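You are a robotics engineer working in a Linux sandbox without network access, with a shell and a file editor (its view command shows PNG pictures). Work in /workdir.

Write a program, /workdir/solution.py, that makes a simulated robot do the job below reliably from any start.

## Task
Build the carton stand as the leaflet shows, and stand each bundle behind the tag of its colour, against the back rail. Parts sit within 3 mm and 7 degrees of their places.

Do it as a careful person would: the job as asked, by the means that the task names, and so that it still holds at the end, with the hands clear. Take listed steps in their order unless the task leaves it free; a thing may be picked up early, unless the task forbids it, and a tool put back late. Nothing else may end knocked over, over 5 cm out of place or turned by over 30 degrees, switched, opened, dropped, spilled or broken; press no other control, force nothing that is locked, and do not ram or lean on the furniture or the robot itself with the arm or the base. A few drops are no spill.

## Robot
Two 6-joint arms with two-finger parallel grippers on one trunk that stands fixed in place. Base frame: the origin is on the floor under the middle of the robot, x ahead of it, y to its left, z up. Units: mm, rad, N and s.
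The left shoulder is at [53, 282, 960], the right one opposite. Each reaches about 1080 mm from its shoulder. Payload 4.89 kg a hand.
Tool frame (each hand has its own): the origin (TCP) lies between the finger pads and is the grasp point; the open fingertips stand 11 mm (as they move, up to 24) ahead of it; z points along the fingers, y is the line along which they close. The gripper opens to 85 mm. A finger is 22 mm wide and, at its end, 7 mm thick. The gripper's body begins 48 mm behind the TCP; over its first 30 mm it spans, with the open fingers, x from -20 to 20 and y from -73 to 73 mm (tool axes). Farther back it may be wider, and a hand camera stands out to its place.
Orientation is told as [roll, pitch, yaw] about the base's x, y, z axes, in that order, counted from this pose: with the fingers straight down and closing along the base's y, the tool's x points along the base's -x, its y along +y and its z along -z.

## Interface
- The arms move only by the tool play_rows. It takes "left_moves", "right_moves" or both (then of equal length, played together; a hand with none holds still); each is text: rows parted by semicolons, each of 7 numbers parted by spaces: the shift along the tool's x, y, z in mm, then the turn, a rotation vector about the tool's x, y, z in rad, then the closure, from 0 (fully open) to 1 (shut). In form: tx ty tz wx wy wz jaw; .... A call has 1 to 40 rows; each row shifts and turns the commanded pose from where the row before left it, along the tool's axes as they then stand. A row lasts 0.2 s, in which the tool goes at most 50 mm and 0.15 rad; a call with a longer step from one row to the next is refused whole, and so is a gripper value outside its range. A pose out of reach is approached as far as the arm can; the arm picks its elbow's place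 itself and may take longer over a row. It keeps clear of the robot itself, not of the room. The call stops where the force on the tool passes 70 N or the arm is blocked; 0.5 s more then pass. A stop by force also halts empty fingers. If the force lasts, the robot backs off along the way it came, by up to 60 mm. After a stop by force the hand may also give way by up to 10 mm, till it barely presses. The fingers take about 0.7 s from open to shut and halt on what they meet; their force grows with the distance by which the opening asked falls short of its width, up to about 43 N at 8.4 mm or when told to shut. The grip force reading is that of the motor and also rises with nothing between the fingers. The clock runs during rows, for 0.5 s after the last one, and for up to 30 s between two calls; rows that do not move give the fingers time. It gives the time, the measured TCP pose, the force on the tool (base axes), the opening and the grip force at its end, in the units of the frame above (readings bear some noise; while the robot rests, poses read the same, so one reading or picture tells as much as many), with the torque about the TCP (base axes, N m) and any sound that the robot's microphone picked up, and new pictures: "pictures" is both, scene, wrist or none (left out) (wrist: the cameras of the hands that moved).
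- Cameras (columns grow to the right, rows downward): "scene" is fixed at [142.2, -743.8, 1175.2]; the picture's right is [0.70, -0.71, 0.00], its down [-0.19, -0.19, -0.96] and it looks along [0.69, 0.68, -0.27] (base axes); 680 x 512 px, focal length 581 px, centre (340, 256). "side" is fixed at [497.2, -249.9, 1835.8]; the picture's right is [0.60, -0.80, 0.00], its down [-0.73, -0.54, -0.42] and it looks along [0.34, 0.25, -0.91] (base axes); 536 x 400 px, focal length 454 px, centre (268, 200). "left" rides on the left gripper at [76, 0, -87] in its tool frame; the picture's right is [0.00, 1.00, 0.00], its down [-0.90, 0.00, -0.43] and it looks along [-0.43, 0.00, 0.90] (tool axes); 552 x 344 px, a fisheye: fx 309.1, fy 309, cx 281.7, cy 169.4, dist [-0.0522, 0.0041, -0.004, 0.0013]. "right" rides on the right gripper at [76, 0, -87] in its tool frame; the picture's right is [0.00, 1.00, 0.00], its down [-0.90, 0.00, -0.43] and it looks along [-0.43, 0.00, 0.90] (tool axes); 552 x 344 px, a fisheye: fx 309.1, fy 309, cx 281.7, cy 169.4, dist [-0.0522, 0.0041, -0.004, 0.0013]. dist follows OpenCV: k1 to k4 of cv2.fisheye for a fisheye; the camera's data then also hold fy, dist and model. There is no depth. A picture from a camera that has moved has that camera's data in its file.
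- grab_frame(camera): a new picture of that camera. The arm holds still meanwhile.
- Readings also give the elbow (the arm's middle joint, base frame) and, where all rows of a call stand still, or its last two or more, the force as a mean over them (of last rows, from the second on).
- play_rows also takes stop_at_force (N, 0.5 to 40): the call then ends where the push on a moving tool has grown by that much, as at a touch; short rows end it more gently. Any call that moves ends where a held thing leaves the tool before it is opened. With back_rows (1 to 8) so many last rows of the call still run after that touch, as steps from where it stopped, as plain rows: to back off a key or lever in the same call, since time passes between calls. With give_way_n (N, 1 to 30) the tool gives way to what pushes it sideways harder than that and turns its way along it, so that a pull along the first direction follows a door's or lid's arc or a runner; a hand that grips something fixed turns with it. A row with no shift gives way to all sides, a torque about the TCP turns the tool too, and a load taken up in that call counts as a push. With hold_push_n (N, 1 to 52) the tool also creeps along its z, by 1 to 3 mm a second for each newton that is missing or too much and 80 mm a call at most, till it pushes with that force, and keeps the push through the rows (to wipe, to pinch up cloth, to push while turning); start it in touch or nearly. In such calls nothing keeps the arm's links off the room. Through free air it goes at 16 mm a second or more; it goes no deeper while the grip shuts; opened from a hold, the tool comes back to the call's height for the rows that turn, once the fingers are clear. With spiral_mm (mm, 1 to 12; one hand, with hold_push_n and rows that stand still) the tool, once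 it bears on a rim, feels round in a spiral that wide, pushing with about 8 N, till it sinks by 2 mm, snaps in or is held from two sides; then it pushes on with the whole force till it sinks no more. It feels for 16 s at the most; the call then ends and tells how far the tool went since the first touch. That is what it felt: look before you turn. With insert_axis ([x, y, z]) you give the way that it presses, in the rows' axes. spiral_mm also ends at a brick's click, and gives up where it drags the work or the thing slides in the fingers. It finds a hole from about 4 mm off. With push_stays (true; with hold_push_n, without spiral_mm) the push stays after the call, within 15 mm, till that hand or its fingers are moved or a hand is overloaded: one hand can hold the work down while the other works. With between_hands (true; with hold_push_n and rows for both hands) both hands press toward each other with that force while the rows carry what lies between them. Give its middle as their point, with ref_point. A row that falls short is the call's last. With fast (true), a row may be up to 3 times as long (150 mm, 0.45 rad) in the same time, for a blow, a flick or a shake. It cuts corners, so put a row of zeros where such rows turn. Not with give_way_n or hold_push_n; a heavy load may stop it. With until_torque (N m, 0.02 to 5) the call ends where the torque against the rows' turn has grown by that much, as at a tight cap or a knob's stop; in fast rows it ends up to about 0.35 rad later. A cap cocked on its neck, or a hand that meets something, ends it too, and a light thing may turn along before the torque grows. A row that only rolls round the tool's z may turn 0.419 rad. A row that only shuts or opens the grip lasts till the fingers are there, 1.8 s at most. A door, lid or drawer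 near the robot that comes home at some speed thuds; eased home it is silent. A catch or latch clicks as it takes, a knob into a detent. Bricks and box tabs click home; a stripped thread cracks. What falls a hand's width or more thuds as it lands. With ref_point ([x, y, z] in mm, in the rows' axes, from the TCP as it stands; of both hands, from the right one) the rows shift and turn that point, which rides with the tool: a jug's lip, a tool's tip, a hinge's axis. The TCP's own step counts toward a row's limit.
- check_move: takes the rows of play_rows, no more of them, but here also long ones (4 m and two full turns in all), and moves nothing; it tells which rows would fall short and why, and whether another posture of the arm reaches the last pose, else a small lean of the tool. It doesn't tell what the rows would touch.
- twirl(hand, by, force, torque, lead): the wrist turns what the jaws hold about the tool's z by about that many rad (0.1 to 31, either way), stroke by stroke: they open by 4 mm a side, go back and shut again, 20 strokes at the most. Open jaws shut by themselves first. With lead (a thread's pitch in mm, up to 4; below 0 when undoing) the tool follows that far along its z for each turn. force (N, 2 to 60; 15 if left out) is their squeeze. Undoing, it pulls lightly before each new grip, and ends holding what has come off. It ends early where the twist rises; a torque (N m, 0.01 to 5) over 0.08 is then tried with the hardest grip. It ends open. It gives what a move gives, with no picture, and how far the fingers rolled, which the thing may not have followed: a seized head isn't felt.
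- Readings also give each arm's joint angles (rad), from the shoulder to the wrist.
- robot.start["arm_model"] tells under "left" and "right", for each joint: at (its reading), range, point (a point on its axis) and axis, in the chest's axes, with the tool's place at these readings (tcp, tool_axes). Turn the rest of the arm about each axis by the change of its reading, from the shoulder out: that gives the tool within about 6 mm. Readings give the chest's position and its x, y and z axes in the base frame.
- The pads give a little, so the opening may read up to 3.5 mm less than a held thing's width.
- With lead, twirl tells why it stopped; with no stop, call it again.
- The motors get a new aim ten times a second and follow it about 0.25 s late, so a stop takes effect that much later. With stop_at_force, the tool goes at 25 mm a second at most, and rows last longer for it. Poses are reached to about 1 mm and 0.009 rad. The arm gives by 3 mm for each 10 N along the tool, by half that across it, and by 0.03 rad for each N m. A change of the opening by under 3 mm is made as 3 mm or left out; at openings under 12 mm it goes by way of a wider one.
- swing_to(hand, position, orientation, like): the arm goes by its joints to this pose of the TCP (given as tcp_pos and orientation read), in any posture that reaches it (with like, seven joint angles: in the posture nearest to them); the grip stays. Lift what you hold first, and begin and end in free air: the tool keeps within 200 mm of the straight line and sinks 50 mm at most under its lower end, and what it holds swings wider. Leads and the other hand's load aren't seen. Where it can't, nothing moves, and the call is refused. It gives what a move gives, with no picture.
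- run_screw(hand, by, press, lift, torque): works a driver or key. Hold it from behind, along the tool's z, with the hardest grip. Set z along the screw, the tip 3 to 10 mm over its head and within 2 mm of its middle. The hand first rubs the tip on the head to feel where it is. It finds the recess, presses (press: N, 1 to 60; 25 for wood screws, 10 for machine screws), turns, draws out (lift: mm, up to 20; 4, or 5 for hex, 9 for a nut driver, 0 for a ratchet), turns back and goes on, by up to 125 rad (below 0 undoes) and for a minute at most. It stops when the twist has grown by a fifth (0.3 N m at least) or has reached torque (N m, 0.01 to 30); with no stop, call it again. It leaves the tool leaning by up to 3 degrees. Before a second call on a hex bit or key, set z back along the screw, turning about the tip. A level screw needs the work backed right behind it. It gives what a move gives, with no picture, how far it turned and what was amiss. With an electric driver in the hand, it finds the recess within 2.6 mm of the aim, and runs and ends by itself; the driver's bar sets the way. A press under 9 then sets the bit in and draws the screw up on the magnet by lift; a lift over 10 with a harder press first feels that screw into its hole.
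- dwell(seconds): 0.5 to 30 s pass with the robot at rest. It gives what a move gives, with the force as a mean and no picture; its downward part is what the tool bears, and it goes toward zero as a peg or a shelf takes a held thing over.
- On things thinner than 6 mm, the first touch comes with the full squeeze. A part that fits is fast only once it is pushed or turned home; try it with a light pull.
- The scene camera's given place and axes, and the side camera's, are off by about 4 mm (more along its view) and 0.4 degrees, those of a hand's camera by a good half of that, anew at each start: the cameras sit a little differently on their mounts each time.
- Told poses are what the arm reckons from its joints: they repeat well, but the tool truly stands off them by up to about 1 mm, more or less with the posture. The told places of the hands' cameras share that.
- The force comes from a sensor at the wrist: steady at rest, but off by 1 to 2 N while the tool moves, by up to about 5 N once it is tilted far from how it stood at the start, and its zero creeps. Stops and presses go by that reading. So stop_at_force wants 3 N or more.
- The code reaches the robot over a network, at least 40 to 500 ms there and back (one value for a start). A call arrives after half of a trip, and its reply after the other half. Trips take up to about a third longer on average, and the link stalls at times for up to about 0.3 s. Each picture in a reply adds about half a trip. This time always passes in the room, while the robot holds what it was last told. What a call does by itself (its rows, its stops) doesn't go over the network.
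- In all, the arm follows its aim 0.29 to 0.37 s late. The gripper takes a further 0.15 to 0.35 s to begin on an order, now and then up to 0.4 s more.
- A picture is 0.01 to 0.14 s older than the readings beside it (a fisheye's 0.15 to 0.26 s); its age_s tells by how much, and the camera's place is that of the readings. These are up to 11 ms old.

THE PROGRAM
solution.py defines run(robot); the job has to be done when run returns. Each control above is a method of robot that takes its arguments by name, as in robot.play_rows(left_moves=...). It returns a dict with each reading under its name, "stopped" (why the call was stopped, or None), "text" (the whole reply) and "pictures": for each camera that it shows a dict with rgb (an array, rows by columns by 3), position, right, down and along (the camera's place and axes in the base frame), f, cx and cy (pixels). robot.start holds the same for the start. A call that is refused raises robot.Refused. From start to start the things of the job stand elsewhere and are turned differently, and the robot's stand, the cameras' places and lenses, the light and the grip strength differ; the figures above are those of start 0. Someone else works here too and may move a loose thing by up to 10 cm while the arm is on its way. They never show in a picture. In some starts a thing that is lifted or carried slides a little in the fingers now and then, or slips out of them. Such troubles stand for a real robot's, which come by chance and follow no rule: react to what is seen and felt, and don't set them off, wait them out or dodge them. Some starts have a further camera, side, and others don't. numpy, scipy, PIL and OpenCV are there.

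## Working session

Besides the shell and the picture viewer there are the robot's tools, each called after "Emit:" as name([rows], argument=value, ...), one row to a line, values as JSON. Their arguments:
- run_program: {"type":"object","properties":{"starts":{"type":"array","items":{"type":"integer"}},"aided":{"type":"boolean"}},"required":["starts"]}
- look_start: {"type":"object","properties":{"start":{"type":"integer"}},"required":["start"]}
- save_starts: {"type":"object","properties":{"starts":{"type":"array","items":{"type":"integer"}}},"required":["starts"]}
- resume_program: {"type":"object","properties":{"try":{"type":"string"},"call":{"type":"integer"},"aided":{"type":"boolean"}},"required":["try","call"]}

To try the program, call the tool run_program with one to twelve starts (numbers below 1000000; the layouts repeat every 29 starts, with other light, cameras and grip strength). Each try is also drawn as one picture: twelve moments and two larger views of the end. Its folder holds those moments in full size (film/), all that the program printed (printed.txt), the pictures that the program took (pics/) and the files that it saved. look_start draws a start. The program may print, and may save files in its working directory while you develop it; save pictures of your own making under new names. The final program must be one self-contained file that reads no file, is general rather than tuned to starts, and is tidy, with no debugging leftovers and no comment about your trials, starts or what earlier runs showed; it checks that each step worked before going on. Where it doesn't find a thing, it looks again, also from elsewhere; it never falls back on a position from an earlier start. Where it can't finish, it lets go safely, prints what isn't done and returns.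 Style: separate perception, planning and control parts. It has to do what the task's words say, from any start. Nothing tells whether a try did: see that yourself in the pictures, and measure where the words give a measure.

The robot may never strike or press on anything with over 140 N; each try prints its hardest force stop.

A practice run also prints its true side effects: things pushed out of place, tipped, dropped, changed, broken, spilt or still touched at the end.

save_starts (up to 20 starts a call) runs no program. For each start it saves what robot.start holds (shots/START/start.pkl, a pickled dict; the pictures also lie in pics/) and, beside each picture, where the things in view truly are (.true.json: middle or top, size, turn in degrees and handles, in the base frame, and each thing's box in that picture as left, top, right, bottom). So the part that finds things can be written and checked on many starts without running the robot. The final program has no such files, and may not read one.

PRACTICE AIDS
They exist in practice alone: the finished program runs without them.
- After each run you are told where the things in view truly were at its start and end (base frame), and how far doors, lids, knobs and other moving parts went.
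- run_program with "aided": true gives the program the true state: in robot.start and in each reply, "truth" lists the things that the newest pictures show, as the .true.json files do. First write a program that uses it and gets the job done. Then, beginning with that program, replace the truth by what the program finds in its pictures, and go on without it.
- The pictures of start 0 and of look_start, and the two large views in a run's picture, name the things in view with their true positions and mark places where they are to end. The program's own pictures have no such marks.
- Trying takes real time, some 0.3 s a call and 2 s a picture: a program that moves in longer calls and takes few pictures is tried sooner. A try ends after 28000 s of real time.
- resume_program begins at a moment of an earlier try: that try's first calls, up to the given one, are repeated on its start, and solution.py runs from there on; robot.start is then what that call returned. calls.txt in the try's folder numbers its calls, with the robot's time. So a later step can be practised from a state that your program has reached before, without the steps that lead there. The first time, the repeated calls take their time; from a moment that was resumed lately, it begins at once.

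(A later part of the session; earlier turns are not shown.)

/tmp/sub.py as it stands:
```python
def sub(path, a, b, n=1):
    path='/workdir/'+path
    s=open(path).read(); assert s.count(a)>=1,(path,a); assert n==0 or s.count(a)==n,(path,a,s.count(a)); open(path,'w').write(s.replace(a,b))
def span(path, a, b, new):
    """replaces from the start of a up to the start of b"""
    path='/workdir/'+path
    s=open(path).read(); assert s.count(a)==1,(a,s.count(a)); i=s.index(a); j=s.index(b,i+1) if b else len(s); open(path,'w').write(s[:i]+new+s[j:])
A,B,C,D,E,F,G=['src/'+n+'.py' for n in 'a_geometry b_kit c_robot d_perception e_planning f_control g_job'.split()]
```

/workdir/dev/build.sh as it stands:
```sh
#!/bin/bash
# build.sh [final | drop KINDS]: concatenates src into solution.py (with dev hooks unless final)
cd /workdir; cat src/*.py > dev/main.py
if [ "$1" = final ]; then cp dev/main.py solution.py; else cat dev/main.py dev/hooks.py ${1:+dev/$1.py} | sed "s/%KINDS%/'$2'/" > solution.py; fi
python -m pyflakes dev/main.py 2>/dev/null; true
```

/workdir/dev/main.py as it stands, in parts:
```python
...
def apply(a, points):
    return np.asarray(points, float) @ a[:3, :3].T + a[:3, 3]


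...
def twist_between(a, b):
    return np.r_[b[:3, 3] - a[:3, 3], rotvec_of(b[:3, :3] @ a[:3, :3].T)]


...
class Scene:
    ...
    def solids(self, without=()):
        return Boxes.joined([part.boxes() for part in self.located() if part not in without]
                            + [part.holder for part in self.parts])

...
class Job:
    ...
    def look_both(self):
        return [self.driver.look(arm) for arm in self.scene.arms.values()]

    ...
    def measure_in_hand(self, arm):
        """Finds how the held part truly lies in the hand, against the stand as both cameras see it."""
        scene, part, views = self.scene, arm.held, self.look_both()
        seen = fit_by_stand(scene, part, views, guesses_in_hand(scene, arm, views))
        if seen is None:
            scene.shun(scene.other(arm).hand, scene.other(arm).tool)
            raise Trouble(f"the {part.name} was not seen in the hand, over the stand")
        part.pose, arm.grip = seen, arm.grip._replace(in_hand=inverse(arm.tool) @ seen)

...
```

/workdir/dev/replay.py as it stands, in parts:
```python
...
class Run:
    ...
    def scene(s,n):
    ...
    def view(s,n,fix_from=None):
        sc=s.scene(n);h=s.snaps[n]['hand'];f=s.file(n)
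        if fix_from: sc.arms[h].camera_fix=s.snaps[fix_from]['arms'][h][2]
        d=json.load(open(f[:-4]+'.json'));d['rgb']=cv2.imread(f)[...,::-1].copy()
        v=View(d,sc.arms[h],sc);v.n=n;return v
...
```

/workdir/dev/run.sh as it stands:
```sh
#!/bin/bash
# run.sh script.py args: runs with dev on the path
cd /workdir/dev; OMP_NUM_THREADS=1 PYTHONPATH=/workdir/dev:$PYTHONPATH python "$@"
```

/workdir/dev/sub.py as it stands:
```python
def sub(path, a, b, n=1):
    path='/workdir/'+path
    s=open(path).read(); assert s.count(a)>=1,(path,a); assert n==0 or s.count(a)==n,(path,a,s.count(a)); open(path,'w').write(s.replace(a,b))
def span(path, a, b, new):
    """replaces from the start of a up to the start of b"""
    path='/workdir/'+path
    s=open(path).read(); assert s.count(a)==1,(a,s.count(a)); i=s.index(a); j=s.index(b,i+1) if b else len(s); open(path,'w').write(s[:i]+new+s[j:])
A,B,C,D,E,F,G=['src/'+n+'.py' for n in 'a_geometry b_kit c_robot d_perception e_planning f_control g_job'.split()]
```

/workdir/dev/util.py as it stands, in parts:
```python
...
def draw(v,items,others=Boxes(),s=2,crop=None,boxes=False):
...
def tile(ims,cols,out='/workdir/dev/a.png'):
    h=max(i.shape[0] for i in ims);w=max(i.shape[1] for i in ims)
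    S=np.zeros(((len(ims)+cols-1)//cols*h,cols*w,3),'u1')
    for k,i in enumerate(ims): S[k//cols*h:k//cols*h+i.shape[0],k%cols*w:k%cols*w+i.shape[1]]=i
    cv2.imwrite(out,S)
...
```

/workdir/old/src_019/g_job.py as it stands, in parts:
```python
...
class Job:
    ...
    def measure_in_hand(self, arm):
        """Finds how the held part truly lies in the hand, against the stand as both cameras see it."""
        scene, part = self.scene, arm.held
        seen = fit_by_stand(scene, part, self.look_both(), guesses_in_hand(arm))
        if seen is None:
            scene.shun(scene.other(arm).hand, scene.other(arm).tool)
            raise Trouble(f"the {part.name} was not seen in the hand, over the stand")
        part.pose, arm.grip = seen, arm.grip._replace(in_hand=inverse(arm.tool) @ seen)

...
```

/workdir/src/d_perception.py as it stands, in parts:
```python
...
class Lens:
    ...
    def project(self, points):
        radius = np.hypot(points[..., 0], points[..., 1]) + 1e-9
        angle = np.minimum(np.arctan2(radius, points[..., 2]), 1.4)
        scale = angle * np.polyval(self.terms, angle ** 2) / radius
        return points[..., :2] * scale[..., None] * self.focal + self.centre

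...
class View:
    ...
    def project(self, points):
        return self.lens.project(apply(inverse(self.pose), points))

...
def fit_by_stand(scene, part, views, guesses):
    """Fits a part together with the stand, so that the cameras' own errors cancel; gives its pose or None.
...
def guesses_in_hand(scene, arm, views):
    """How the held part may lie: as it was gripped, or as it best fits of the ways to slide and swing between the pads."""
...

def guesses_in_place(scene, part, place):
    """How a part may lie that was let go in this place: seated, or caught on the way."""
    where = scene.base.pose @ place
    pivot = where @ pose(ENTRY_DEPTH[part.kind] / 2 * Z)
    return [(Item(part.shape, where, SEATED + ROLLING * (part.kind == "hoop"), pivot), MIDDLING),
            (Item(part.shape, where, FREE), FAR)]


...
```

```bash
cd /workdir/dev; cat > /tmp/p.py <<'EOF'
from sub import *
sub(D,'''def guesses_in_place(scene, part, place):''','''def fit_in_hand(scene, arm, views):
    """The held part's pose, or None. A tag's shaded face may show no colour to the other camera; then the hand's own will do."""
    seen = fit_by_stand(scene, arm.held, views, guesses_in_hand(scene, arm, views))
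    if seen is None and arm.held.kind == "tag":
        own = [view for view in views if view.hand == arm.hand]
        seen = fit_by_stand(scene, arm.held, own, guesses_in_hand(scene, arm, own))
    return seen


def guesses_in_place(scene, part, place):''')
sub(G,'''        scene, part, views = self.scene, arm.held, self.look_both()
        seen = fit_by_stand(scene, part, views, guesses_in_hand(scene, arm, views))
''','''        scene, part = self.scene, arm.held
        seen = fit_in_hand(scene, arm, self.look_both())
''')
EOF
./run.sh /tmp/p.py && ./build.sh drop none; grep -n "fit_by_stand\|guesses_in_hand\|measure_in_hand" fake.py hooks.py drop.py | head
cat > /tmp/t.py <<'EOF'
from replay import *
for name,pairs in (('041_start71',((149,150),(161,162),(176,177),(193,194),(204,205),(215,216),(227,228))),('020_start42',((198,199),)),('019_start34',((277,278),(310,311)))):
  r=Run(name)
  for a,b in pairs:
    sc=r.scene(b); vs=[r.view(a),r.view(b)]
    arm=[x for x in sc.arms.values() if x.held]
    if not arm: print(name,a,'no held info'); continue
    arm=arm[0]; p=arm.held
    for v in vs: v.scene=sc
    seen=fit_in_hand(sc,arm,vs)
    print(name,a,p.name,arm.grip.width,None if seen is None else np.round(twist_between(p.pose,seen)*[1,1,1,57,57,57],1))
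EOF
./run.sh /tmp/t.py
```

```text
fake.py:32:    main.fit_by_stand=lambda sc,p,v,g:next(iter(g))[0].guess
041_start71 149 green tag 34.0 [-0.1 -0.4 -0.3 -0.6  0.1  0.1]
041_start71 161 green tag 34.0 [ 0.  -0.7  0.  -0.7  0.1  0.1]
041_start71 176 green tag 34.0 [ 0.1  0.1 -0.1 -0.1 -0.   0. ]
041_start71 193 green tag 34.0 [ 0.2 -0.1 -0.1 -0.  -0.1  0. ]
041_start71 204 green tag 34.0 [ 0.2 -0.3 -0.1 -0.1 -0.   0. ]
041_start71 215 green tag 34.0 [ 0.2 -0.1 -0.2 -0.  -0.   0. ]
041_start71 227 green tag 34.0 [ 0.3 -0.5 -0.3  0.1 -0.1 -0. ]
020_start42 198 green tag 34.0 [ 0.1 -1.2 -0.1 -0.8  0.1  0. ]
019_start34 277 orange tag 6.0 [ -0.  -30.2  -5.8 -28.3   0.2   0.1]
019_start34 310 orange tag 6.0 [ -0.5 -28.1  -8.1 -24.8   0.3   0. ]
```

```bash
cd /workdir/dev; cat > /tmp/t.py <<'EOF'
from replay import *
r=Run('019_start34');ims=[]
for a,b in ((277,278),(310,311)):
    sc=r.scene(b); vs=[r.view(a),r.view(b)]
    arm=[x for x in sc.arms.values() if x.held][0]; p=arm.held
    for v in vs: v.scene=sc
    print(fit_by_stand(sc,p,vs,guesses_in_hand(sc,arm,vs)) is not None)
    seen=fit_in_hand(sc,arm,vs)
    for v in vs:
        im=draw(v,[(p.shape,seen)],sc.solids(without=[p]),s=3)
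        c=(v.project(apply(seen,p.shape.middle)[None])[0]*3).astype(int)
        im=cv2.copyMakeBorder(im,250,250,250,250,0)
        ims.append(im[c[1]+50:c[1]+450,c[0]+50:c[0]+450].copy())
tile(ims,4)
EOF
./run.sh /tmp/t.py; grep -v "fit \|PART" ../runs/019_start34/log.txt | grep -E "^\[(2[6-9][0-9]|3[0-3][0-9]) " | grep -v " play " | cut -c1-170
```

```text
True
True
[267   664s] FOUND orange tag [725.  98. 788.] up [0.02 0.85 0.53]
[267   664s] PICK orange tag    right cost  6.5 site [ 0.  0. 41.] w 6 tilt 18 roll  -65 str 679 room 6.1 open 24 at [724.  80. 809.] cpu 0.5
[274   686s] PUT  orange tag    right cost  4.2 site [ 0.  0. 41.] w 6 tilt 40 roll  -56 str 727 room 5.5 open 24 lean 0 cpu 0.0
[278   696s] TROUBLE the orange tag was not seen in the hand, over the stand
[286   718s] PUT  orange tag    right cost  3.2 site [ 0.  0. 41.] w 6 tilt 40 roll  -57 str 727 room 5.5 open 24 lean 0 cpu 0.0
[288   725s] TROUBLE the left arm did not get there: it fell short
[296   744s] PUT  orange tag    right cost  3.2 site [ 0.  0. 41.] w 6 tilt 40 roll  -57 str 727 room 5.5 open 24 lean 0 cpu 0.0
[299   758s] TROUBLE the left arm did not get there: it fell short
[307   782s] PUT  orange tag    right cost  3.2 site [ 0.  0. 41.] w 6 tilt 40 roll  -57 str 727 room 5.5 open 24 lean 0 cpu 0.0
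[311   789s] TROUBLE the orange tag was not seen in the hand, over the stand
[319   811s] PUT  orange tag    right cost  3.2 site [ 0.  0. 41.] w 6 tilt 40 roll  -57 str 727 room 5.5 open 24 lean 0 cpu 0.0
[323   817s] REPLAN orange tag
[323   817s] PUT  orange tag    right cost  2.1 site [ 0.  0. 41.] w 6 tilt 18 roll  -67 str 679 room 8.7 open 24 lean 0 cpu 0.0
[333   839s] SEAT orange tag [ 0.51  0.44 -0.27 -0.18  0.01 -0.09] base [835.23 -70.4  780.27   0.     0.    -0.12] 
[333   839s] PICK red tag       left  cost  3.0 site [ 0.  0. 41.] w 6 tilt  0 roll   86 str 587 room 9.0 open 24 at [725. 231. 817.] cpu 0.2
[339   856s] PUT  red tag       left  cost  1.4 site [ 0.  0. 41.] w 6 tilt  0 roll   59 str 774 room 9.0 open 24 lean 0 cpu 0.0
```

View /workdir/dev/a.png

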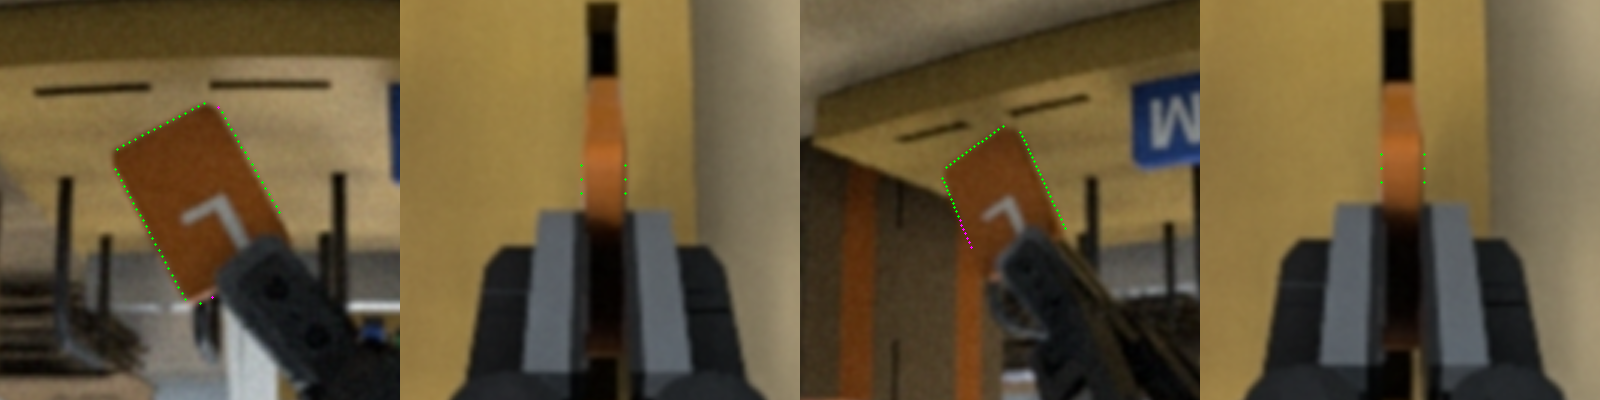

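```bash
cd /workdir; cp -r src old/src_042; cd dev; ./run.sh fake.py 13 4 2>&1 | tail -4 | cut -c1-200; ./build.sh drop none; tail -5 ../solution.py
```

```text
13 True sim 671 calls 202 pics 93 parks 14 cpu 35 slow 2.4 ['PUT  red tag       right4 lean 8', 'wind1']
4 True sim 626 calls 200 pics 93 parks 11 cpu 26 slow 4.0 ['PUT  back rail     right lean 12']
Driver.play=_droplay
def _found(self,*a):
    for p in self.scene.parts[1:]:
        if p.picked_at is not None and p.seat is None and not self.scene.holder_of(p) and p.pose is not None: _log('FOUND',p.name,p.middle().round(),'up',p.pose[2,:3].round(2),loud=True)
_wrap(Job,'survey',after=_found)
```

Emit:
run_program(starts=[71,74,75,76,77,78,79,80,81,82,83,84])

```text
start 71: the program ran to its end; ended at 794 s after 316 calls; force stops 0; side effects: none; picture: runs/042_start71/film.png
truly, at the start (base frame, mm): stand base middle [870.0, 17.0, 778.0], turned 1.0 degrees; wire hoop middle [855.0, 390.0, 805.0], turned -90.0 degrees; wire hoop middle [855.0, 345.0, 805.0], turned -90.0 degrees; wire hoop middle [855.0, 300.0, 805.0], turned -90.0 degrees; wire hoop middle [855.0, 255.0, 805.0], turned -90.0 degrees; wire hoop middle [855.0, 210.0, 805.0], turned -90.0 degrees; back rail middle [670.0, 30.0, 772.0], turned -90.0 degrees; green size tag middle [725.0, 267.0, 787.0], turned -90.0 degrees; green-banded bundle middle [825.0, -211.0, 808.0], turned -90.0 degrees; blue size tag middle [725.0, 395.0, 787.0], turned -90.0 degrees; blue-banded bundle middle [825.0, -343.0, 813.0], turned -90.0 degrees; orange size tag middle [725.0, 203.0, 787.0], turned -90.0 degrees; orange-banded bundle middle [825.0, -145.0, 819.0], turned -90.0 degrees; red size tag middle [725.0, 331.0,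 787.0], turned -90.0 degrees; red-banded bundle middle [825.0, -277.0, 826.0], turned -90.0 degrees; tag holder middle [725.0, 299.0, 767.0], turned -90.0 degrees
truly, at the end (base frame, mm): stand base middle [870.0, 17.0, 778.0], turned 1.0 degrees; wire hoop middle [766.0, 40.0, 803.0], turned -179.0 degrees; wire hoop middle [819.0, 41.0, 803.0], turned -179.0 degrees; wire hoop middle [869.0, 42.0, 803.0], turned -179.0 degrees; wire hoop middle [972.0, 44.0, 803.0], turned -179.0 degrees; wire hoop middle [921.0, 44.0, 803.0], turned -179.0 degrees; back rail middle [868.0, 130.0, 794.0], turned 1.0 degrees; green size tag middle [794.0, -91.0, 785.0], turned -179.0 degrees; green-banded bundle middle [792.0, 57.0, 830.0], turned 1.0 degrees; blue size tag middle [846.0, -89.0, 785.0], turned -179.0 degrees; blue-banded bundle middle [844.0, 47.0, 835.0], turned 1.0 degrees; orange size tag middle [899.0, -88.0, 785.0], turned 1.0 degrees; orange-banded bundle middle [896.0, 39.0, 841.0], turned -179.0 degrees; red size tag middle [950.0, -88.0, 785.0], turned -179.0 degrees; red-banded bundle middle [948.0, 30.0, 848.0], turned -179.0 degrees; tag holder middle [725.0, 300.0, 767.0], turned -90.0 degrees
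[151] REPLAN green tag
[154] REPLAN green tag
[160] LOWER FAILED green tag
[163] REPLAN green tag
[167] REPLAN green tag
The stand is built, and each bundle stands behind its tag against the back rail.
[316] END cpu 66 clock 793

start 74: the program ran to its end; ended at 733 s after 293 calls; force stops 0; side effects: none; picture: runs/042_start74/film.png
truly, at the start (base frame, mm): stand base middle [850.0, -180.0, 778.0], turned -89.0 degrees; wire hoop middle [864.0, 180.0, 805.0], turned -89.0 degrees; wire hoop middle [865.0, 135.0, 805.0], turned -89.0 degrees; wire hoop middle [865.0, 90.0, 805.0], turned -89.0 degrees; wire hoop middle [866.0, 45.0, 805.0], turned -89.0 degrees; wire hoop middle [867.0, 0.0, 805.0], turned -89.0 degrees; back rail middle [685.0, -183.0, 772.0], turned -89.0 degrees; green size tag middle [736.0, 55.0, 787.0], turned -89.0 degrees; green-banded bundle middle [844.0, -421.0, 808.0], turned -89.0 degrees; blue size tag middle [734.0, 183.0, 787.0], turned -89.0 degrees; blue-banded bundle middle [846.0, -553.0, 813.0], turned -89.0 degrees; orange size tag middle [737.0, -9.0, 787.0], turned -89.0 degrees; orange-banded bundle middle [843.0, -355.0, 819.0], turned -89.0 degrees; red size tag middle [735.0, 119.0, 787.0], turned -89.0 degrees; red-banded bundle middle [845.0, -487.0, 826.0], turned -89.0 degrees; tag holder middle [735.0, 87.0, 767.0], turned -89.0 degrees
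truly, at the end (base frame, mm): stand base middle [850.0, -180.0, 778.0], turned -89.0 degrees; wire hoop middle [874.0, -76.0, 803.0], turned -89.0 degrees; wire hoop middle [875.0, -129.0, 803.0], turned -89.0 degrees; wire hoop middle [874.0, -181.0, 803.0], turned -89.0 degrees; wire hoop middle [876.0, -231.0, 803.0], turned -89.0 degrees; wire hoop middle [877.0, -283.0, 803.0], turned -89.0 degrees; back rail middle [963.0, -178.0, 794.0], turned -89.0 degrees; green size tag middle [743.0, -104.0, 785.0], turned -89.0 degrees; green-banded bundle middle [889.0, -101.0, 830.0], turned -89.0 degrees; blue size tag middle [743.0, -157.0, 785.0], turned -89.0 degrees; blue-banded bundle middle [881.0, -154.0, 835.0], turned -89.0 degrees; orange size tag middle [744.0, -208.0, 785.0], turned -89.0 degrees; orange-banded bundle middle [871.0, -206.0, 841.0], turned -89.0 degrees; red size tag middle [746.0, -260.0, 785.0], turned -89.0 degrees; red-banded bundle middle [863.0, -258.0, 848.0], turned -89.0 degrees
The stand is built, and each bundle stands behind its tag against the back rail.
[293] END cpu 38 clock 733

start 75: the program ran to its end; ended at 643 s after 286 calls; force stops 0; side effects: none; picture: runs/042_start75/film.png
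truly, at the start (base frame, mm): stand base middle [885.0, -20.0, 778.0], turned -90.0 degrees; wire hoop middle [905.0, 340.0, 805.0], turned -90.0 degrees; wire hoop middle [905.0, 295.0, 805.0], turned -90.0 degrees; wire hoop middle [905.0, 250.0, 805.0], turned -90.0 degrees; wire hoop middle [905.0, 205.0, 805.0], turned -90.0 degrees; wire hoop middle [905.0, 160.0, 805.0], turned -90.0 degrees; back rail middle [720.0, -20.0, 772.0], turned -90.0 degrees; green size tag middle [775.0, 217.0, 787.0], turned -90.0 degrees; green-banded bundle middle [875.0, -261.0, 808.0], turned -90.0 degrees; blue size tag middle [775.0, 345.0, 787.0], turned -90.0 degrees; blue-banded bundle middle [875.0, -393.0, 813.0], turned -90.0 degrees; orange size tag middle [775.0, 153.0, 787.0], turned -90.0 degrees; orange-banded bundle middle [875.0, -195.0, 819.0], turned -90.0 degrees; red size tag middle [775.0, 281.0, 787.0], turned -90.0 degrees; red-banded bundle middle [875.0, -327.0, 826.0], turned -90.0 degrees; tag holder middle [775.0, 249.0, 767.0], turned -90.0 degrees
truly, at the end (base frame, mm): stand base middle [885.0, -20.0, 778.0], turned -90.0 degrees; wire hoop middle [910.0, 82.0, 803.0], turned -90.0 degrees; wire hoop middle [910.0, 33.0, 803.0], turned -90.0 degrees; wire hoop middle [910.0, -20.0, 803.0], turned -90.0 degrees; wire hoop middle [910.0, -74.0, 803.0], turned -90.0 degrees; wire hoop middle [910.0, -126.0, 803.0], turned -90.0 degrees; back rail middle [998.0, -20.0, 794.0], turned -90.0 degrees; green size tag middle [778.0, 57.0, 785.0], turned -90.0 degrees; green-banded bundle middle [926.0, 58.0, 830.0], turned -90.0 degrees; blue size tag middle [778.0, 5.0, 785.0], turned -90.0 degrees; blue-banded bundle middle [914.0, 5.0,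 835.0], turned -90.0 degrees; orange size tag middle [779.0, -47.0, 785.0], turned -90.0 degrees; orange-banded bundle middle [906.0, -45.0, 841.0], turned -90.0 degrees; red size tag middle [778.0, -99.0, 785.0], turned -90.0 degrees; red-banded bundle middle [895.0, -98.0, 848.0], turned -90.0 degrees
The stand is built, and each bundle stands behind its tag against the back rail.
[286] END cpu 41 clock 642

start 76: the program ran to its end; ended at 648 s after 290 calls; force stops 0; side effects: none; picture: runs/042_start76/film.png
truly, at the start (base frame, mm): stand base middle [842.0, -181.0, 778.0], turned -91.0 degrees; wire hoop middle [868.0, 178.0, 805.0], turned -91.0 degrees; wire hoop middle [867.0, 133.0, 805.0], turned -91.0 degrees; wire hoop middle [867.0, 88.0, 805.0], turned -91.0 degrees; wire hoop middle [866.0, 43.0, 805.0], turned -91.0 degrees; wire hoop middle [865.0, -2.0, 805.0], turned -91.0 degrees; back rail middle [677.0, -178.0, 772.0], turned -91.0 degrees; green size tag middle [736.0, 58.0, 787.0], turned -91.0 degrees; green-banded bundle middle [827.0, -422.0, 808.0], turned -91.0 degrees; blue size tag middle [738.0, 186.0, 787.0], turned -91.0 degrees; blue-banded bundle middle [825.0, -554.0, 813.0], turned -91.0 degrees; orange size tag middle [735.0, -6.0, 787.0], turned -91.0 degrees; orange-banded bundle middle [829.0, -356.0, 819.0], turned -91.0 degrees; red size tag middle [737.0, 122.0, 787.0], turned -91.0 degrees; red-banded bundle middle [826.0, -488.0, 826.0], turned -91.0 degrees; tag holder middle [737.0, 90.0, 767.0], turned -91.0 degrees
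truly, at the end (base frame, mm): stand base middle [842.0, -181.0, 778.0], turned -91.0 degrees; wire hoop middle [869.0, -80.0, 803.0], turned -91.0 degrees; wire hoop middle [868.0, -131.0, 803.0], turned -91.0 degrees; wire hoop middle [867.0, -181.0, 803.0], turned -91.0 degrees; wire hoop middle [866.0, -234.0, 803.0], turned -91.0 degrees; wire hoop middle [866.0, -286.0, 803.0], turned -91.0 degrees; back rail middle [955.0, -184.0, 794.0], turned -91.0 degrees; green size tag middle [738.0, -102.0, 785.0], turned -91.0 degrees; green-banded bundle middle [884.0, -103.0, 830.0], turned -91.0 degrees; blue size tag middle [736.0, -154.0, 785.0], turned -91.0 degrees; blue-banded bundle middle [873.0, -156.0, 835.0], turned -91.0 degrees; orange size tag middle [736.0, -205.0, 785.0], turned -91.0 degrees; orange-banded bundle middle [863.0, -209.0, 841.0], turned -91.0 degrees; red size tag middle [735.0, -258.0, 785.0], turned -91.0 degrees; red-banded bundle middle [852.0, -260.0, 848.0], turned -91.0 degrees
The stand is built, and each bundle stands behind its tag against the back rail.
[290] END cpu 38 clock 648

start 77: the program ran to its end; ended at 758 s after 303 calls; force stops 0; side effects: none; picture: runs/042_start77/film.png
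truly, at the start (base frame, mm): stand base middle [835.0, -20.0, 778.0], turned -90.0 degrees; wire hoop middle [855.0, 340.0, 805.0], turned -90.0 degrees; wire hoop middle [855.0, 295.0, 805.0], turned -90.0 degrees; wire hoop middle [855.0, 250.0, 805.0], turned -90.0 degrees; wire hoop middle [855.0, 205.0, 805.0], turned -90.0 degrees; wire hoop middle [855.0, 160.0, 805.0], turned -90.0 degrees; back rail middle [670.0, -20.0, 772.0], turned -90.0 degrees; green size tag middle [725.0, 217.0, 787.0], turned -90.0 degrees; green-banded bundle middle [825.0, -261.0, 808.0], turned -90.0 degrees; blue size tag middle [725.0, 345.0, 787.0], turned -90.0 degrees; blue-banded bundle middle [818.0, -412.0, 813.0], turned -68.0 degrees; orange size tag middle [725.0, 153.0, 787.0], turned -90.0 degrees; orange-banded bundle middle [825.0, -195.0, 819.0], turned -90.0 degrees; red size tag middle [725.0, 281.0, 787.0], turned -90.0 degrees; red-banded bundle middle [825.0, -327.0, 826.0], turned -90.0 degrees; tag holder middle [725.0, 249.0, 767.0], turned -90.0 degrees
truly, at the end (base frame, mm): stand base middle [835.0, -20.0, 778.0], turned -90.0 degrees; wire hoop middle [861.0, 83.0, 803.0], turned -90.0 degrees; wire hoop middle [861.0, 32.0, 803.0], turned -90.0 degrees; wire hoop middle [860.0, -22.0, 803.0], turned -90.0 degrees; wire hoop middle [859.0, -72.0, 803.0], turned -90.0 degrees; wire hoop middle [860.0, -124.0, 803.0], turned -90.0 degrees; back rail middle [948.0, -21.0, 794.0], turned -90.0 degrees; green size tag middle [729.0, 57.0, 785.0], turned -90.0 degrees; green-banded bundle middle [876.0, 57.0, 830.0], turned -90.0 degrees; blue size tag middle [729.0, 5.0, 785.0], turned -90.0 degrees; blue-banded bundle middle [866.0, 6.0,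 835.0], turned -90.0 degrees; orange size tag middle [729.0, -47.0, 785.0], turned -90.0 degrees; orange-banded bundle middle [856.0, -48.0, 841.0], turned -90.0 degrees; red size tag middle [729.0, -99.0, 785.0], turned -90.0 degrees; red-banded bundle middle [846.0, -98.0, 848.0], turned -90.0 degrees; tag holder middle [725.0, 249.0, 767.0], turned -90.0 degrees
truly, parts that move: flat sock carton first long base flap turns from 90 (shut) to 0 (open) degrees: 0 at the start, 0 to 0 on the way, 0 at the end
[119] SEAT hoop 3 [0.08 0.17 2.11 2.19 0.11 0.02] base [834.9  -19.69 780.18   0.     0.    -0.03] OFF
The stand is built, and each bundle stands behind its tag against the back rail.
[303] END cpu 40 clock 758

start 78: the program ran to its end; ended at 698 s after 294 calls; force stops 0; side effects: none; picture: runs/042_start78/film.png
truly, at the start (base frame, mm): stand base middle [785.0, -180.0, 778.0], turned -90.0 degrees; wire hoop middle [802.0, 180.0, 805.0], turned -90.0 degrees; wire hoop middle [803.0, 135.0, 805.0], turned -90.0 degrees; wire hoop middle [803.0, 90.0, 805.0], turned -90.0 degrees; wire hoop middle [803.0, 45.0, 805.0], turned -90.0 degrees; wire hoop middle [804.0, 0.0, 805.0], turned -90.0 degrees; back rail middle [620.0, -181.0, 772.0], turned -90.0 degrees; green size tag middle [673.0, 56.0, 787.0], turned -90.0 degrees; green-banded bundle middle [777.0, -421.0, 808.0], turned -90.0 degrees; blue size tag middle [672.0, 184.0, 787.0], turned -90.0 degrees; blue-banded bundle middle [778.0, -553.0, 813.0], turned -90.0 degrees; orange size tag middle [674.0, -8.0, 787.0], turned -90.0 degrees; orange-banded bundle middle [776.0, -355.0, 819.0], turned -90.0 degrees; red size tag middle [673.0, 120.0, 787.0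], turned -90.0 degrees; red-banded bundle middle [777.0, -487.0, 826.0], turned -90.0 degrees; tag holder middle [673.0, 88.0, 767.0], turned -90.0 degrees
truly, at the end (base frame, mm): stand base middle [785.0, -180.0, 778.0], turned -90.0 degrees; wire hoop middle [810.0, -76.0, 803.0], turned -89.0 degrees; wire hoop middle [810.0, -128.0, 803.0], turned -89.0 degrees; wire hoop middle [811.0, -182.0, 803.0], turned -90.0 degrees; wire hoop middle [811.0, -232.0, 803.0], turned -90.0 degrees; wire hoop middle [811.0, -284.0, 803.0], turned -90.0 degrees; back rail middle [898.0, -180.0, 794.0], turned -90.0 degrees; green size tag middle [679.0, -102.0, 785.0], turned -90.0 degrees; green-banded bundle middle [825.0, -103.0, 830.0], turned -90.0 degrees; blue size tag middle [679.0, -155.0, 785.0], turned -89.0 degrees; blue-banded bundle middle [816.0, -154.0, 835.0], turned -90.0 degrees; orange size tag middle [680.0, -207.0, 785.0], turned -90.0 degrees; orange-banded bundle middle [806.0, -206.0, 841.0], turned -90.0 degrees; red size tag middle [680.0, -259.0, 785.0], turned -90.0 degrees; red-banded bundle middle [797.0, -258.0, 848.0], turned -90.0 degrees
The stand is built, and each bundle stands behind its tag against the back rail.
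[294] END cpu 38 clock 698

start 79: the program ran to its end; ended at 646 s after 290 calls; force stops 0; side effects: none; picture: runs/042_start79/film.png
truly, at the start (base frame, mm): stand base middle [801.0, -80.0, 778.0], turned -89.0 degrees; wire hoop middle [816.0, 280.0, 805.0], turned -89.0 degrees; wire hoop middle [816.0, 235.0, 805.0], turned -89.0 degrees; wire hoop middle [817.0, 190.0, 805.0], turned -89.0 degrees; wire hoop middle [818.0, 145.0, 805.0], turned -89.0 degrees; wire hoop middle [818.0, 100.0, 805.0], turned -89.0 degrees; back rail middle [633.0, -6.0, 772.0], turned 88.0 degrees; green size tag middle [688.0, 155.0, 787.0], turned -89.0 degrees; green-banded bundle middle [795.0, -321.0, 808.0], turned -89.0 degrees; blue size tag middle [686.0, 283.0, 787.0], turned -89.0 degrees; blue-banded bundle middle [797.0, -453.0, 813.0], turned -89.0 degrees; orange size tag middle [689.0, 91.0, 787.0], turned -89.0 degrees; orange-banded bundle middle [794.0, -255.0, 819.0], turned -89.0 degrees; red size tag middle [687.0, 219.0, 787.0], turned -89.0 degrees; red-banded bundle middle [796.0, -387.0, 826.0], turned -89.0 degrees; stand board middle [771.0, -80.0, 754.0], turned -89.0 degrees
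truly, at the end (base frame, mm): stand base middle [801.0, -80.0, 778.0], turned -89.0 degrees; wire hoop middle [825.0, 26.0, 803.0], turned -89.0 degrees; wire hoop middle [826.0, -27.0, 803.0], turned -89.0 degrees; wire hoop middle [827.0, -81.0, 803.0], turned -89.0 degrees; wire hoop middle [827.0, -133.0, 803.0], turned -89.0 degrees; wire hoop middle [829.0, -185.0, 803.0], turned -89.0 degrees; back rail middle [914.0, -77.0, 794.0], turned 91.0 degrees; green size tag middle [695.0, -4.0, 785.0], turned -89.0 degrees; green-banded bundle middle [841.0, -1.0, 830.0], turned -89.0 degrees; blue size tag middle [696.0, -56.0, 785.0], turned -89.0 degrees; blue-banded bundle middle [832.0, -54.0, 835.0], turned -89.0 degrees; orange size tag middle [696.0, -108.0, 785.0], turned -89.0 degrees; orange-banded bundle middle [823.0, -105.0, 841.0], turned -89.0 degrees; red size tag middle [697.0, -160.0, 785.0], turned -89.0 degrees; red-banded bundle middle [814.0, -158.0, 848.0], turned -89.0 degrees; tag holder middle [688.0, 187.0, 767.0], turned -89.0 degrees
The stand is built, and each bundle stands behind its tag against the back rail.
[290] END cpu 41 clock 646

start 80: the program ran to its end; ended at 654 s after 291 calls; force stops 0; side effects: none; picture: runs/042_start80/film.png
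truly, at the start (base frame, mm): stand base middle [901.0, -136.0, 778.0], turned -89.0 degrees; wire hoop middle [913.0, 224.0, 805.0], turned -89.0 degrees; wire hoop middle [914.0, 179.0, 805.0], turned -89.0 degrees; wire hoop middle [915.0, 134.0, 805.0], turned -89.0 degrees; wire hoop middle [916.0, 89.0, 805.0], turned -89.0 degrees; wire hoop middle [917.0, 44.0, 805.0], turned -89.0 degrees; back rail middle [736.0, -140.0, 772.0], turned -89.0 degrees; green size tag middle [786.0, 99.0, 787.0], turned -89.0 degrees; green-banded bundle middle [896.0, -377.0, 808.0], turned -89.0 degrees; blue size tag middle [783.0, 227.0, 787.0], turned -89.0 degrees; blue-banded bundle middle [899.0, -509.0, 813.0], turned -89.0 degrees; orange size tag middle [787.0, 35.0, 787.0], turned -89.0 degrees; orange-banded bundle middle [894.0, -311.0, 819.0], turned -89.0 degrees; red size tag middle [785.0, 163.0, 787.0], turned -89.0 degrees; red-banded bundle middle [897.0, -443.0, 826.0], turned -89.0 degrees; stand board middle [871.0, -137.0, 754.0], turned -89.0 degrees
truly, at the end (base frame, mm): stand base middle [901.0, -136.0, 778.0], turned -89.0 degrees; wire hoop middle [923.0, -32.0, 803.0], turned -89.0 degrees; wire hoop middle [925.0, -85.0, 803.0], turned -89.0 degrees; wire hoop middle [925.0, -136.0, 803.0], turned -89.0 degrees; wire hoop middle [926.0, -188.0, 803.0], turned -89.0 degrees; wire hoop middle [927.0, -241.0, 803.0], turned -89.0 degrees; back rail middle [1013.0, -134.0, 794.0], turned -89.0 degrees; green size tag middle [793.0, -61.0, 785.0], turned -89.0 degrees; green-banded bundle middle [938.0, -57.0, 830.0], turned -89.0 degrees; blue size tag middle [794.0, -113.0, 785.0], turned -89.0 degrees; blue-banded bundle middle [931.0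, -110.0, 835.0], turned -89.0 degrees; orange size tag middle [796.0, -165.0, 785.0], turned -89.0 degrees; orange-banded bundle middle [922.0, -162.0, 841.0], turned -89.0 degrees; red size tag middle [796.0, -216.0, 785.0], turned -89.0 degrees; red-banded bundle middle [912.0, -214.0, 848.0], turned -89.0 degrees
The stand is built, and each bundle stands behind its tag against the back rail.
[291] END cpu 39 clock 654

start 81: the program ran to its end; ended at 690 s after 318 calls; force stops 0; side effects: none; picture: runs/042_start81/film.png
truly, at the start (base frame, mm): stand base middle [885.0, -20.0, 778.0], turned -90.0 degrees; wire hoop middle [905.0, 340.0, 805.0], turned -90.0 degrees; wire hoop middle [905.0, 295.0, 805.0], turned -90.0 degrees; wire hoop middle [905.0, 250.0, 805.0], turned -90.0 degrees; wire hoop middle [905.0, 205.0, 805.0], turned -90.0 degrees; wire hoop middle [905.0, 160.0, 805.0], turned -90.0 degrees; back rail middle [720.0, -20.0, 772.0], turned -90.0 degrees; green size tag middle [775.0, 217.0, 787.0], turned -90.0 degrees; green-banded bundle middle [875.0, -261.0, 808.0], turned -90.0 degrees; blue size tag middle [775.0, 345.0, 787.0], turned -90.0 degrees; blue-banded bundle middle [871.0, -410.0, 813.0], turned 118.0 degrees; orange size tag middle [775.0, 153.0, 787.0], turned -90.0 degrees; orange-banded bundle middle [875.0, -195.0, 819.0], turned -90.0 degrees; red size tag middle [775.0, 281.0, 787.0], turned -90.0 degrees; red-banded bundle middle [875.0, -327.0, 826.0], turned -90.0 degrees; tag holder middle [775.0, 249.0, 767.0], turned -90.0 degrees
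truly, at the end (base frame, mm): stand base middle [885.0, -20.0, 778.0], turned -90.0 degrees; wire hoop middle [911.0, 84.0, 803.0], turned -90.0 degrees; wire hoop middle [909.0, 30.0, 803.0], turned -90.0 degrees; wire hoop middle [910.0, -20.0, 803.0], turned -90.0 degrees; wire hoop middle [909.0, -72.0, 803.0], turned -90.0 degrees; wire hoop middle [909.0, -124.0, 803.0], turned -90.0 degrees; back rail middle [997.0, -20.0, 794.0], turned -90.0 degrees; green size tag middle [779.0, 57.0, 785.0], turned -90.0 degrees; green-banded bundle middle [925.0, 58.0, 830.0], turned -90.0 degrees; blue size tag middle [779.0, 5.0, 785.0], turned -90.0 degrees; blue-banded bundle middle [916.0, 6.0, 835.0], turned 90.0 degrees; orange size tag middle [779.0, -47.0, 785.0], turned -90.0 degrees; orange-banded bundle middle [905.0, -46.0, 841.0], turned -90.0 degrees; red size tag middle [779.0, -98.0, 785.0], turned -90.0 degrees; red-banded bundle middle [895.0, -98.0, 848.0], turned -90.0 degrees
truly, parts that move: flat sock carton first long base flap turns from 90 (shut) to 0 (open) degrees: 0 at the start, 0 to 0 on the way, 0 at the end
[194] REPLAN red tag
[212]    LOST in play right 30 from [ 867.2 -411.1  886.6] at [ 867.5 -411.3 1035.6] gap 28.8 stopped in row 8 (right hand): the held thing left the tool; the comma
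Looking again: the blue bundle slipped out of the right hand.
[233] FOUND blue bundle [ 873. -407.  813.] up [0. 0. 1.]
The stand is built, and each bundle stands behind its tag against the back rail.
[318] END cpu 45 clock 690

start 82: the program ran to its end; ended at 851 s after 388 calls; force stops 0; side effects: none; picture: runs/042_start82/film.png
truly, at the start (base frame, mm): stand base middle [857.0, 28.0, 778.0], turned -88.0 degrees; wire hoop middle [863.0, 388.0, 805.0], turned -88.0 degrees; wire hoop middle [865.0, 344.0, 805.0], turned -88.0 degrees; wire hoop middle [867.0, 299.0, 805.0], turned -88.0 degrees; wire hoop middle [868.0, 254.0, 805.0], turned -88.0 degrees; wire hoop middle [870.0, 209.0, 805.0], turned -88.0 degrees; back rail middle [692.0, 22.0, 772.0], turned -88.0 degrees; green size tag middle [738.0, 261.0, 787.0], turned -88.0 degrees; green-banded bundle middle [856.0, -213.0, 808.0], turned -88.0 degrees; blue size tag middle [733.0, 388.0, 787.0], turned -88.0 degrees; blue-banded bundle middle [861.0, -345.0, 813.0], turned -88.0 degrees; orange size tag middle [740.0, 197.0, 787.0], turned -88.0 degrees; orange-banded bundle middle [854.0, -147.0, 819.0], turned -88.0 degrees; red size tag middle [735.0, 325.0, 787.0], turned -88.0 degrees; red-banded bundle middle [859.0, -279.0, 826.0], turned -88.0 degrees; tag holder middle [737.0, 293.0, 767.0], turned -88.0 degrees
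truly, at the end (base frame, mm): stand base middle [857.0, 28.0, 778.0], turned -88.0 degrees; wire hoop middle [878.0, 134.0, 803.0], turned -88.0 degrees; wire hoop middle [880.0, 83.0, 803.0], turned -88.0 degrees; wire hoop middle [883.0, 27.0, 803.0], turned -88.0 degrees; wire hoop middle [884.0, -23.0, 803.0], turned -88.0 degrees; wire hoop middle [886.0, -76.0, 803.0], turned -88.0 degrees; back rail middle [970.0, 33.0, 794.0], turned -88.0 degrees; green size tag middle [749.0, 102.0, 785.0], turned -88.0 degrees; green-banded bundle middle [895.0, 107.0, 830.0], turned -88.0 degrees; blue size tag middle [750.0, 49.0, 785.0], turned -88.0 degrees; blue-banded bundle middle [887.0, 54.0, 835.0], turned -88.0 degrees; orange size tag middle [753.0, -2.0, 785.0], turned -88.0 degrees; orange-banded bundle middle [879.0, 2.0, 841.0], turned -88.0 degrees; red size tag middle [755.0, -54.0, 785.0], turned -88.0 degrees; red-banded bundle middle [871.0, -49.0, 848.0], turned -88.0 degrees; tag holder middle [737.0, 293.0, 767.0], turned -88.0 degrees
[108]    LOST in play left 9 from [864.5 388.1 858.2] at [864.3 388.1 893.9] gap 0.0 stopped in row 8 (left hand): the held thing left the tool; the comman
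Looking again: the hoop 4 slipped out of the left hand.
[130] FOUND hoop 4 [864. 388. 805.] up [ 0. -0.  1.]
[159] REPLAN back rail
[177]    LOST in play left 17 from [738.6 260.7 846.4] at [740.8 230.6 896.3] gap 0.0 stopped in row 7 (left hand): the held thing left the tool; the comman
Looking again: the green tag slipped out of the left hand.
[198] FOUND green tag [792. 204. 765.] up [ 0.99 -0.02  0.15]
[198] PICK green tag     left  cost 18.0 site [ 0.  0. 25.] w50 skim tilt  9 roll   -7 str 637 room 0.3 open 68 at [791. 207. 784.] cpu 5.7
Looking again: the fingers did not get hold of the green tag.
[219] FOUND green tag [792. 199. 762.] up [ 1.  -0.1 -0. ]
[219] PICK green tag     left  cost 10.8 site [ 0.  0. 25.] w50 skim tilt  4 roll  -10 str 675 room 3.6 open 61 at [792. 199. 784.] cpu 6.2
[225] PUT  green tag     left  cost  7.1 site [ 0.  0. 25.] w50 skim tilt 10 roll  -26 str 762 room 1.7 open 68 lean 90 cpu 5.2
[229] REPLAN green tag
[229] PUT  green tag     left  cost 12.0 site [ 0.  0. 25.] w50 skim tilt  4 roll  -27 str 739 room -0.2 open 68 lean 90 cpu 6.3
[238] NOT SEATED green tag [757.48  -0.44 783.39  72.24 -67.33  72.24]
[238] PICK green tag     right cost 27.7 site [ 0.  0. 38.] w34 skim tilt 20 roll   99 str 657 room 1.7 open 52 at [760. -42. 808.] cpu 0.9
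[245] PUT  green tag     right cost 11.3 site [ 0.  0. 38.] w34 skim tilt 66 roll   16 str 632 room 4.2 open 52 lean 4 cpu 0.0
The stand is built, and each bundle stands behind its tag against the back rail.
[388] END cpu 78 clock 851

start 83: the program ran to its end; ended at 745 s after 317 calls; force stops 0; side effects: none; picture: runs/042_start83/film.png
truly, at the start (base frame, mm): stand base middle [785.0, -70.0, 778.0], turned -90.0 degrees; wire hoop middle [805.0, 290.0, 805.0], turned -90.0 degrees; wire hoop middle [805.0, 245.0, 805.0], turned -90.0 degrees; wire hoop middle [805.0, 200.0, 805.0], turned -90.0 degrees; wire hoop middle [805.0, 155.0, 805.0], turned -90.0 degrees; wire hoop middle [805.0, 110.0, 805.0], turned -90.0 degrees; back rail middle [620.0, -70.0, 772.0], turned -90.0 degrees; green size tag middle [675.0, 167.0, 787.0], turned -90.0 degrees; green-banded bundle middle [775.0, -311.0, 808.0], turned -90.0 degrees; blue size tag middle [675.0, 295.0, 787.0], turned -90.0 degrees; blue-banded bundle middle [775.0, -443.0, 813.0], turned -90.0 degrees; orange size tag middle [675.0, 103.0, 787.0], turned -90.0 degrees; orange-banded bundle middle [775.0, -245.0, 819.0], turned -90.0 degrees; red size tag middle [675.0, 231.0, 787.0], turned -90.0 degrees; red-banded bundle middle [775.0, -377.0, 826.0], turned -90.0 degrees; tag holder middle [675.0, 199.0, 767.0], turned -90.0 degrees
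truly, at the end (base frame, mm): stand base middle [785.0, -70.0, 778.0], turned -90.0 degrees; wire hoop middle [810.0, 34.0, 803.0], turned -90.0 degrees; wire hoop middle [811.0, -18.0, 803.0], turned -90.0 degrees; wire hoop middle [811.0, -70.0, 803.0], turned -90.0 degrees; wire hoop middle [810.0, -122.0, 803.0], turned -90.0 degrees; wire hoop middle [811.0, -174.0, 803.0], turned -90.0 degrees; back rail middle [898.0, -70.0, 794.0], turned -90.0 degrees; green size tag middle [680.0, 8.0, 785.0], turned -90.0 degrees; green-banded bundle middle [826.0, 9.0, 830.0], turned -90.0 degrees; blue size tag middle [680.0, -44.0, 785.0], turned -90.0 degrees; blue-banded bundle middle [816.0, -43.0, 835.0], turned -90.0 degrees; orange size tag middle [680.0, -97.0, 785.0], turned -90.0 degrees; orange-banded bundle middle [806.0, -97.0, 841.0], turned -90.0 degrees; red size tag middle [680.0, -147.0, 785.0], turned -90.0 degrees; red-banded bundle middle [796.0, -148.0, 848.0], turned -90.0 degrees; tag holder middle [676.0, 199.0, 767.0], turned -90.0 degrees
[143]    LOST in play right 8 from [675.7 167.4 816.5] at [675.7 167.2 846.8] gap 0.0 stopped in row 8 (right hand): the held thing left the tool; the comma
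Looking again: the green tag slipped out of the right hand.
[164] FOUND green tag [676. 166. 787.] up [ 0. -0.  1.]
The stand is built, and each bundle stands behind its tag against the back rail.
[317] END cpu 46 clock 745

start 84: the program ran to its end; ended at 769 s after 316 calls; force stops 0; side effects: none; picture: runs/042_start84/film.png
truly, at the start (base frame, mm): stand base middle [855.0, -38.0, 778.0], turned -88.0 degrees; wire hoop middle [861.0, 323.0, 805.0], turned -88.0 degrees; wire hoop middle [863.0, 278.0, 805.0], turned -88.0 degrees; wire hoop middle [864.0, 233.0, 805.0], turned -88.0 degrees; wire hoop middle [866.0, 188.0, 805.0], turned -88.0 degrees; wire hoop middle [868.0, 143.0, 805.0], turned -88.0 degrees; back rail middle [690.0, -44.0, 772.0], turned -88.0 degrees; green size tag middle [736.0, 195.0, 787.0], turned -88.0 degrees; green-banded bundle middle [854.0, -279.0, 808.0], turned -88.0 degrees; blue size tag middle [731.0, 323.0, 787.0], turned -88.0 degrees; blue-banded bundle middle [859.0, -411.0, 813.0], turned -88.0 degrees; orange size tag middle [738.0, 131.0, 787.0], turned -88.0 degrees; orange-banded bundle middle [851.0, -213.0, 819.0], turned -88.0 degrees; red size tag middle [733.0, 259.0, 787.0], turned -88.0 degrees; red-banded bundle middle [856.0, -345.0, 826.0], turned -88.0 degrees; tag holder middle [735.0, 227.0, 767.0], turned -88.0 degrees
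truly, at the end (base frame, mm): stand base middle [855.0, -38.0, 778.0], turned -88.0 degrees; wire hoop middle [876.0, 68.0, 803.0], turned -88.0 degrees; wire hoop middle [878.0, 15.0, 803.0], turned -87.0 degrees; wire hoop middle [880.0, -37.0, 803.0], turned -88.0 degrees; wire hoop middle [882.0, -87.0, 803.0], turned -88.0 degrees; wire hoop middle [883.0, -139.0, 803.0], turned -88.0 degrees; back rail middle [967.0, -33.0, 794.0], turned -88.0 degrees; green size tag middle [746.0, 36.0, 785.0], turned -88.0 degrees; green-banded bundle middle [893.0, 42.0, 830.0], turned -88.0 degrees; blue size tag middle [748.0, -16.0, 785.0], turned -88.0 degrees; blue-banded bundle middle [885.0, -11.0, 835.0], turned -88.0 degrees; orange size tag middle [750.0, -68.0, 785.0], turned -88.0 degrees; orange-banded bundle middle [877.0, -63.0, 841.0], turned -88.0 degrees; red size tag middle [752.0, -120.0, 785.0], turned -88.0 degrees; red-banded bundle middle [869.0, -115.0, 848.0], turned -88.0 degrees; tag holder middle [735.0, 227.0, 767.0], turned -88.0 degrees
[ 41]    LOST in play right 10 from [861.  142.2 856.2] at [861.2 142.3 888.8] gap 0.0 stopped in row 8 (right hand): the held thing left the tool; the comma
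Looking again: the hoop 5 slipped out of the right hand.
[ 63] FOUND hoop 5 [868. 143. 805.] up [-0. -0.  1.]
The stand is built, and each bundle stands behind its tag against the back rail.
[316] END cpu 45 clock 769
```

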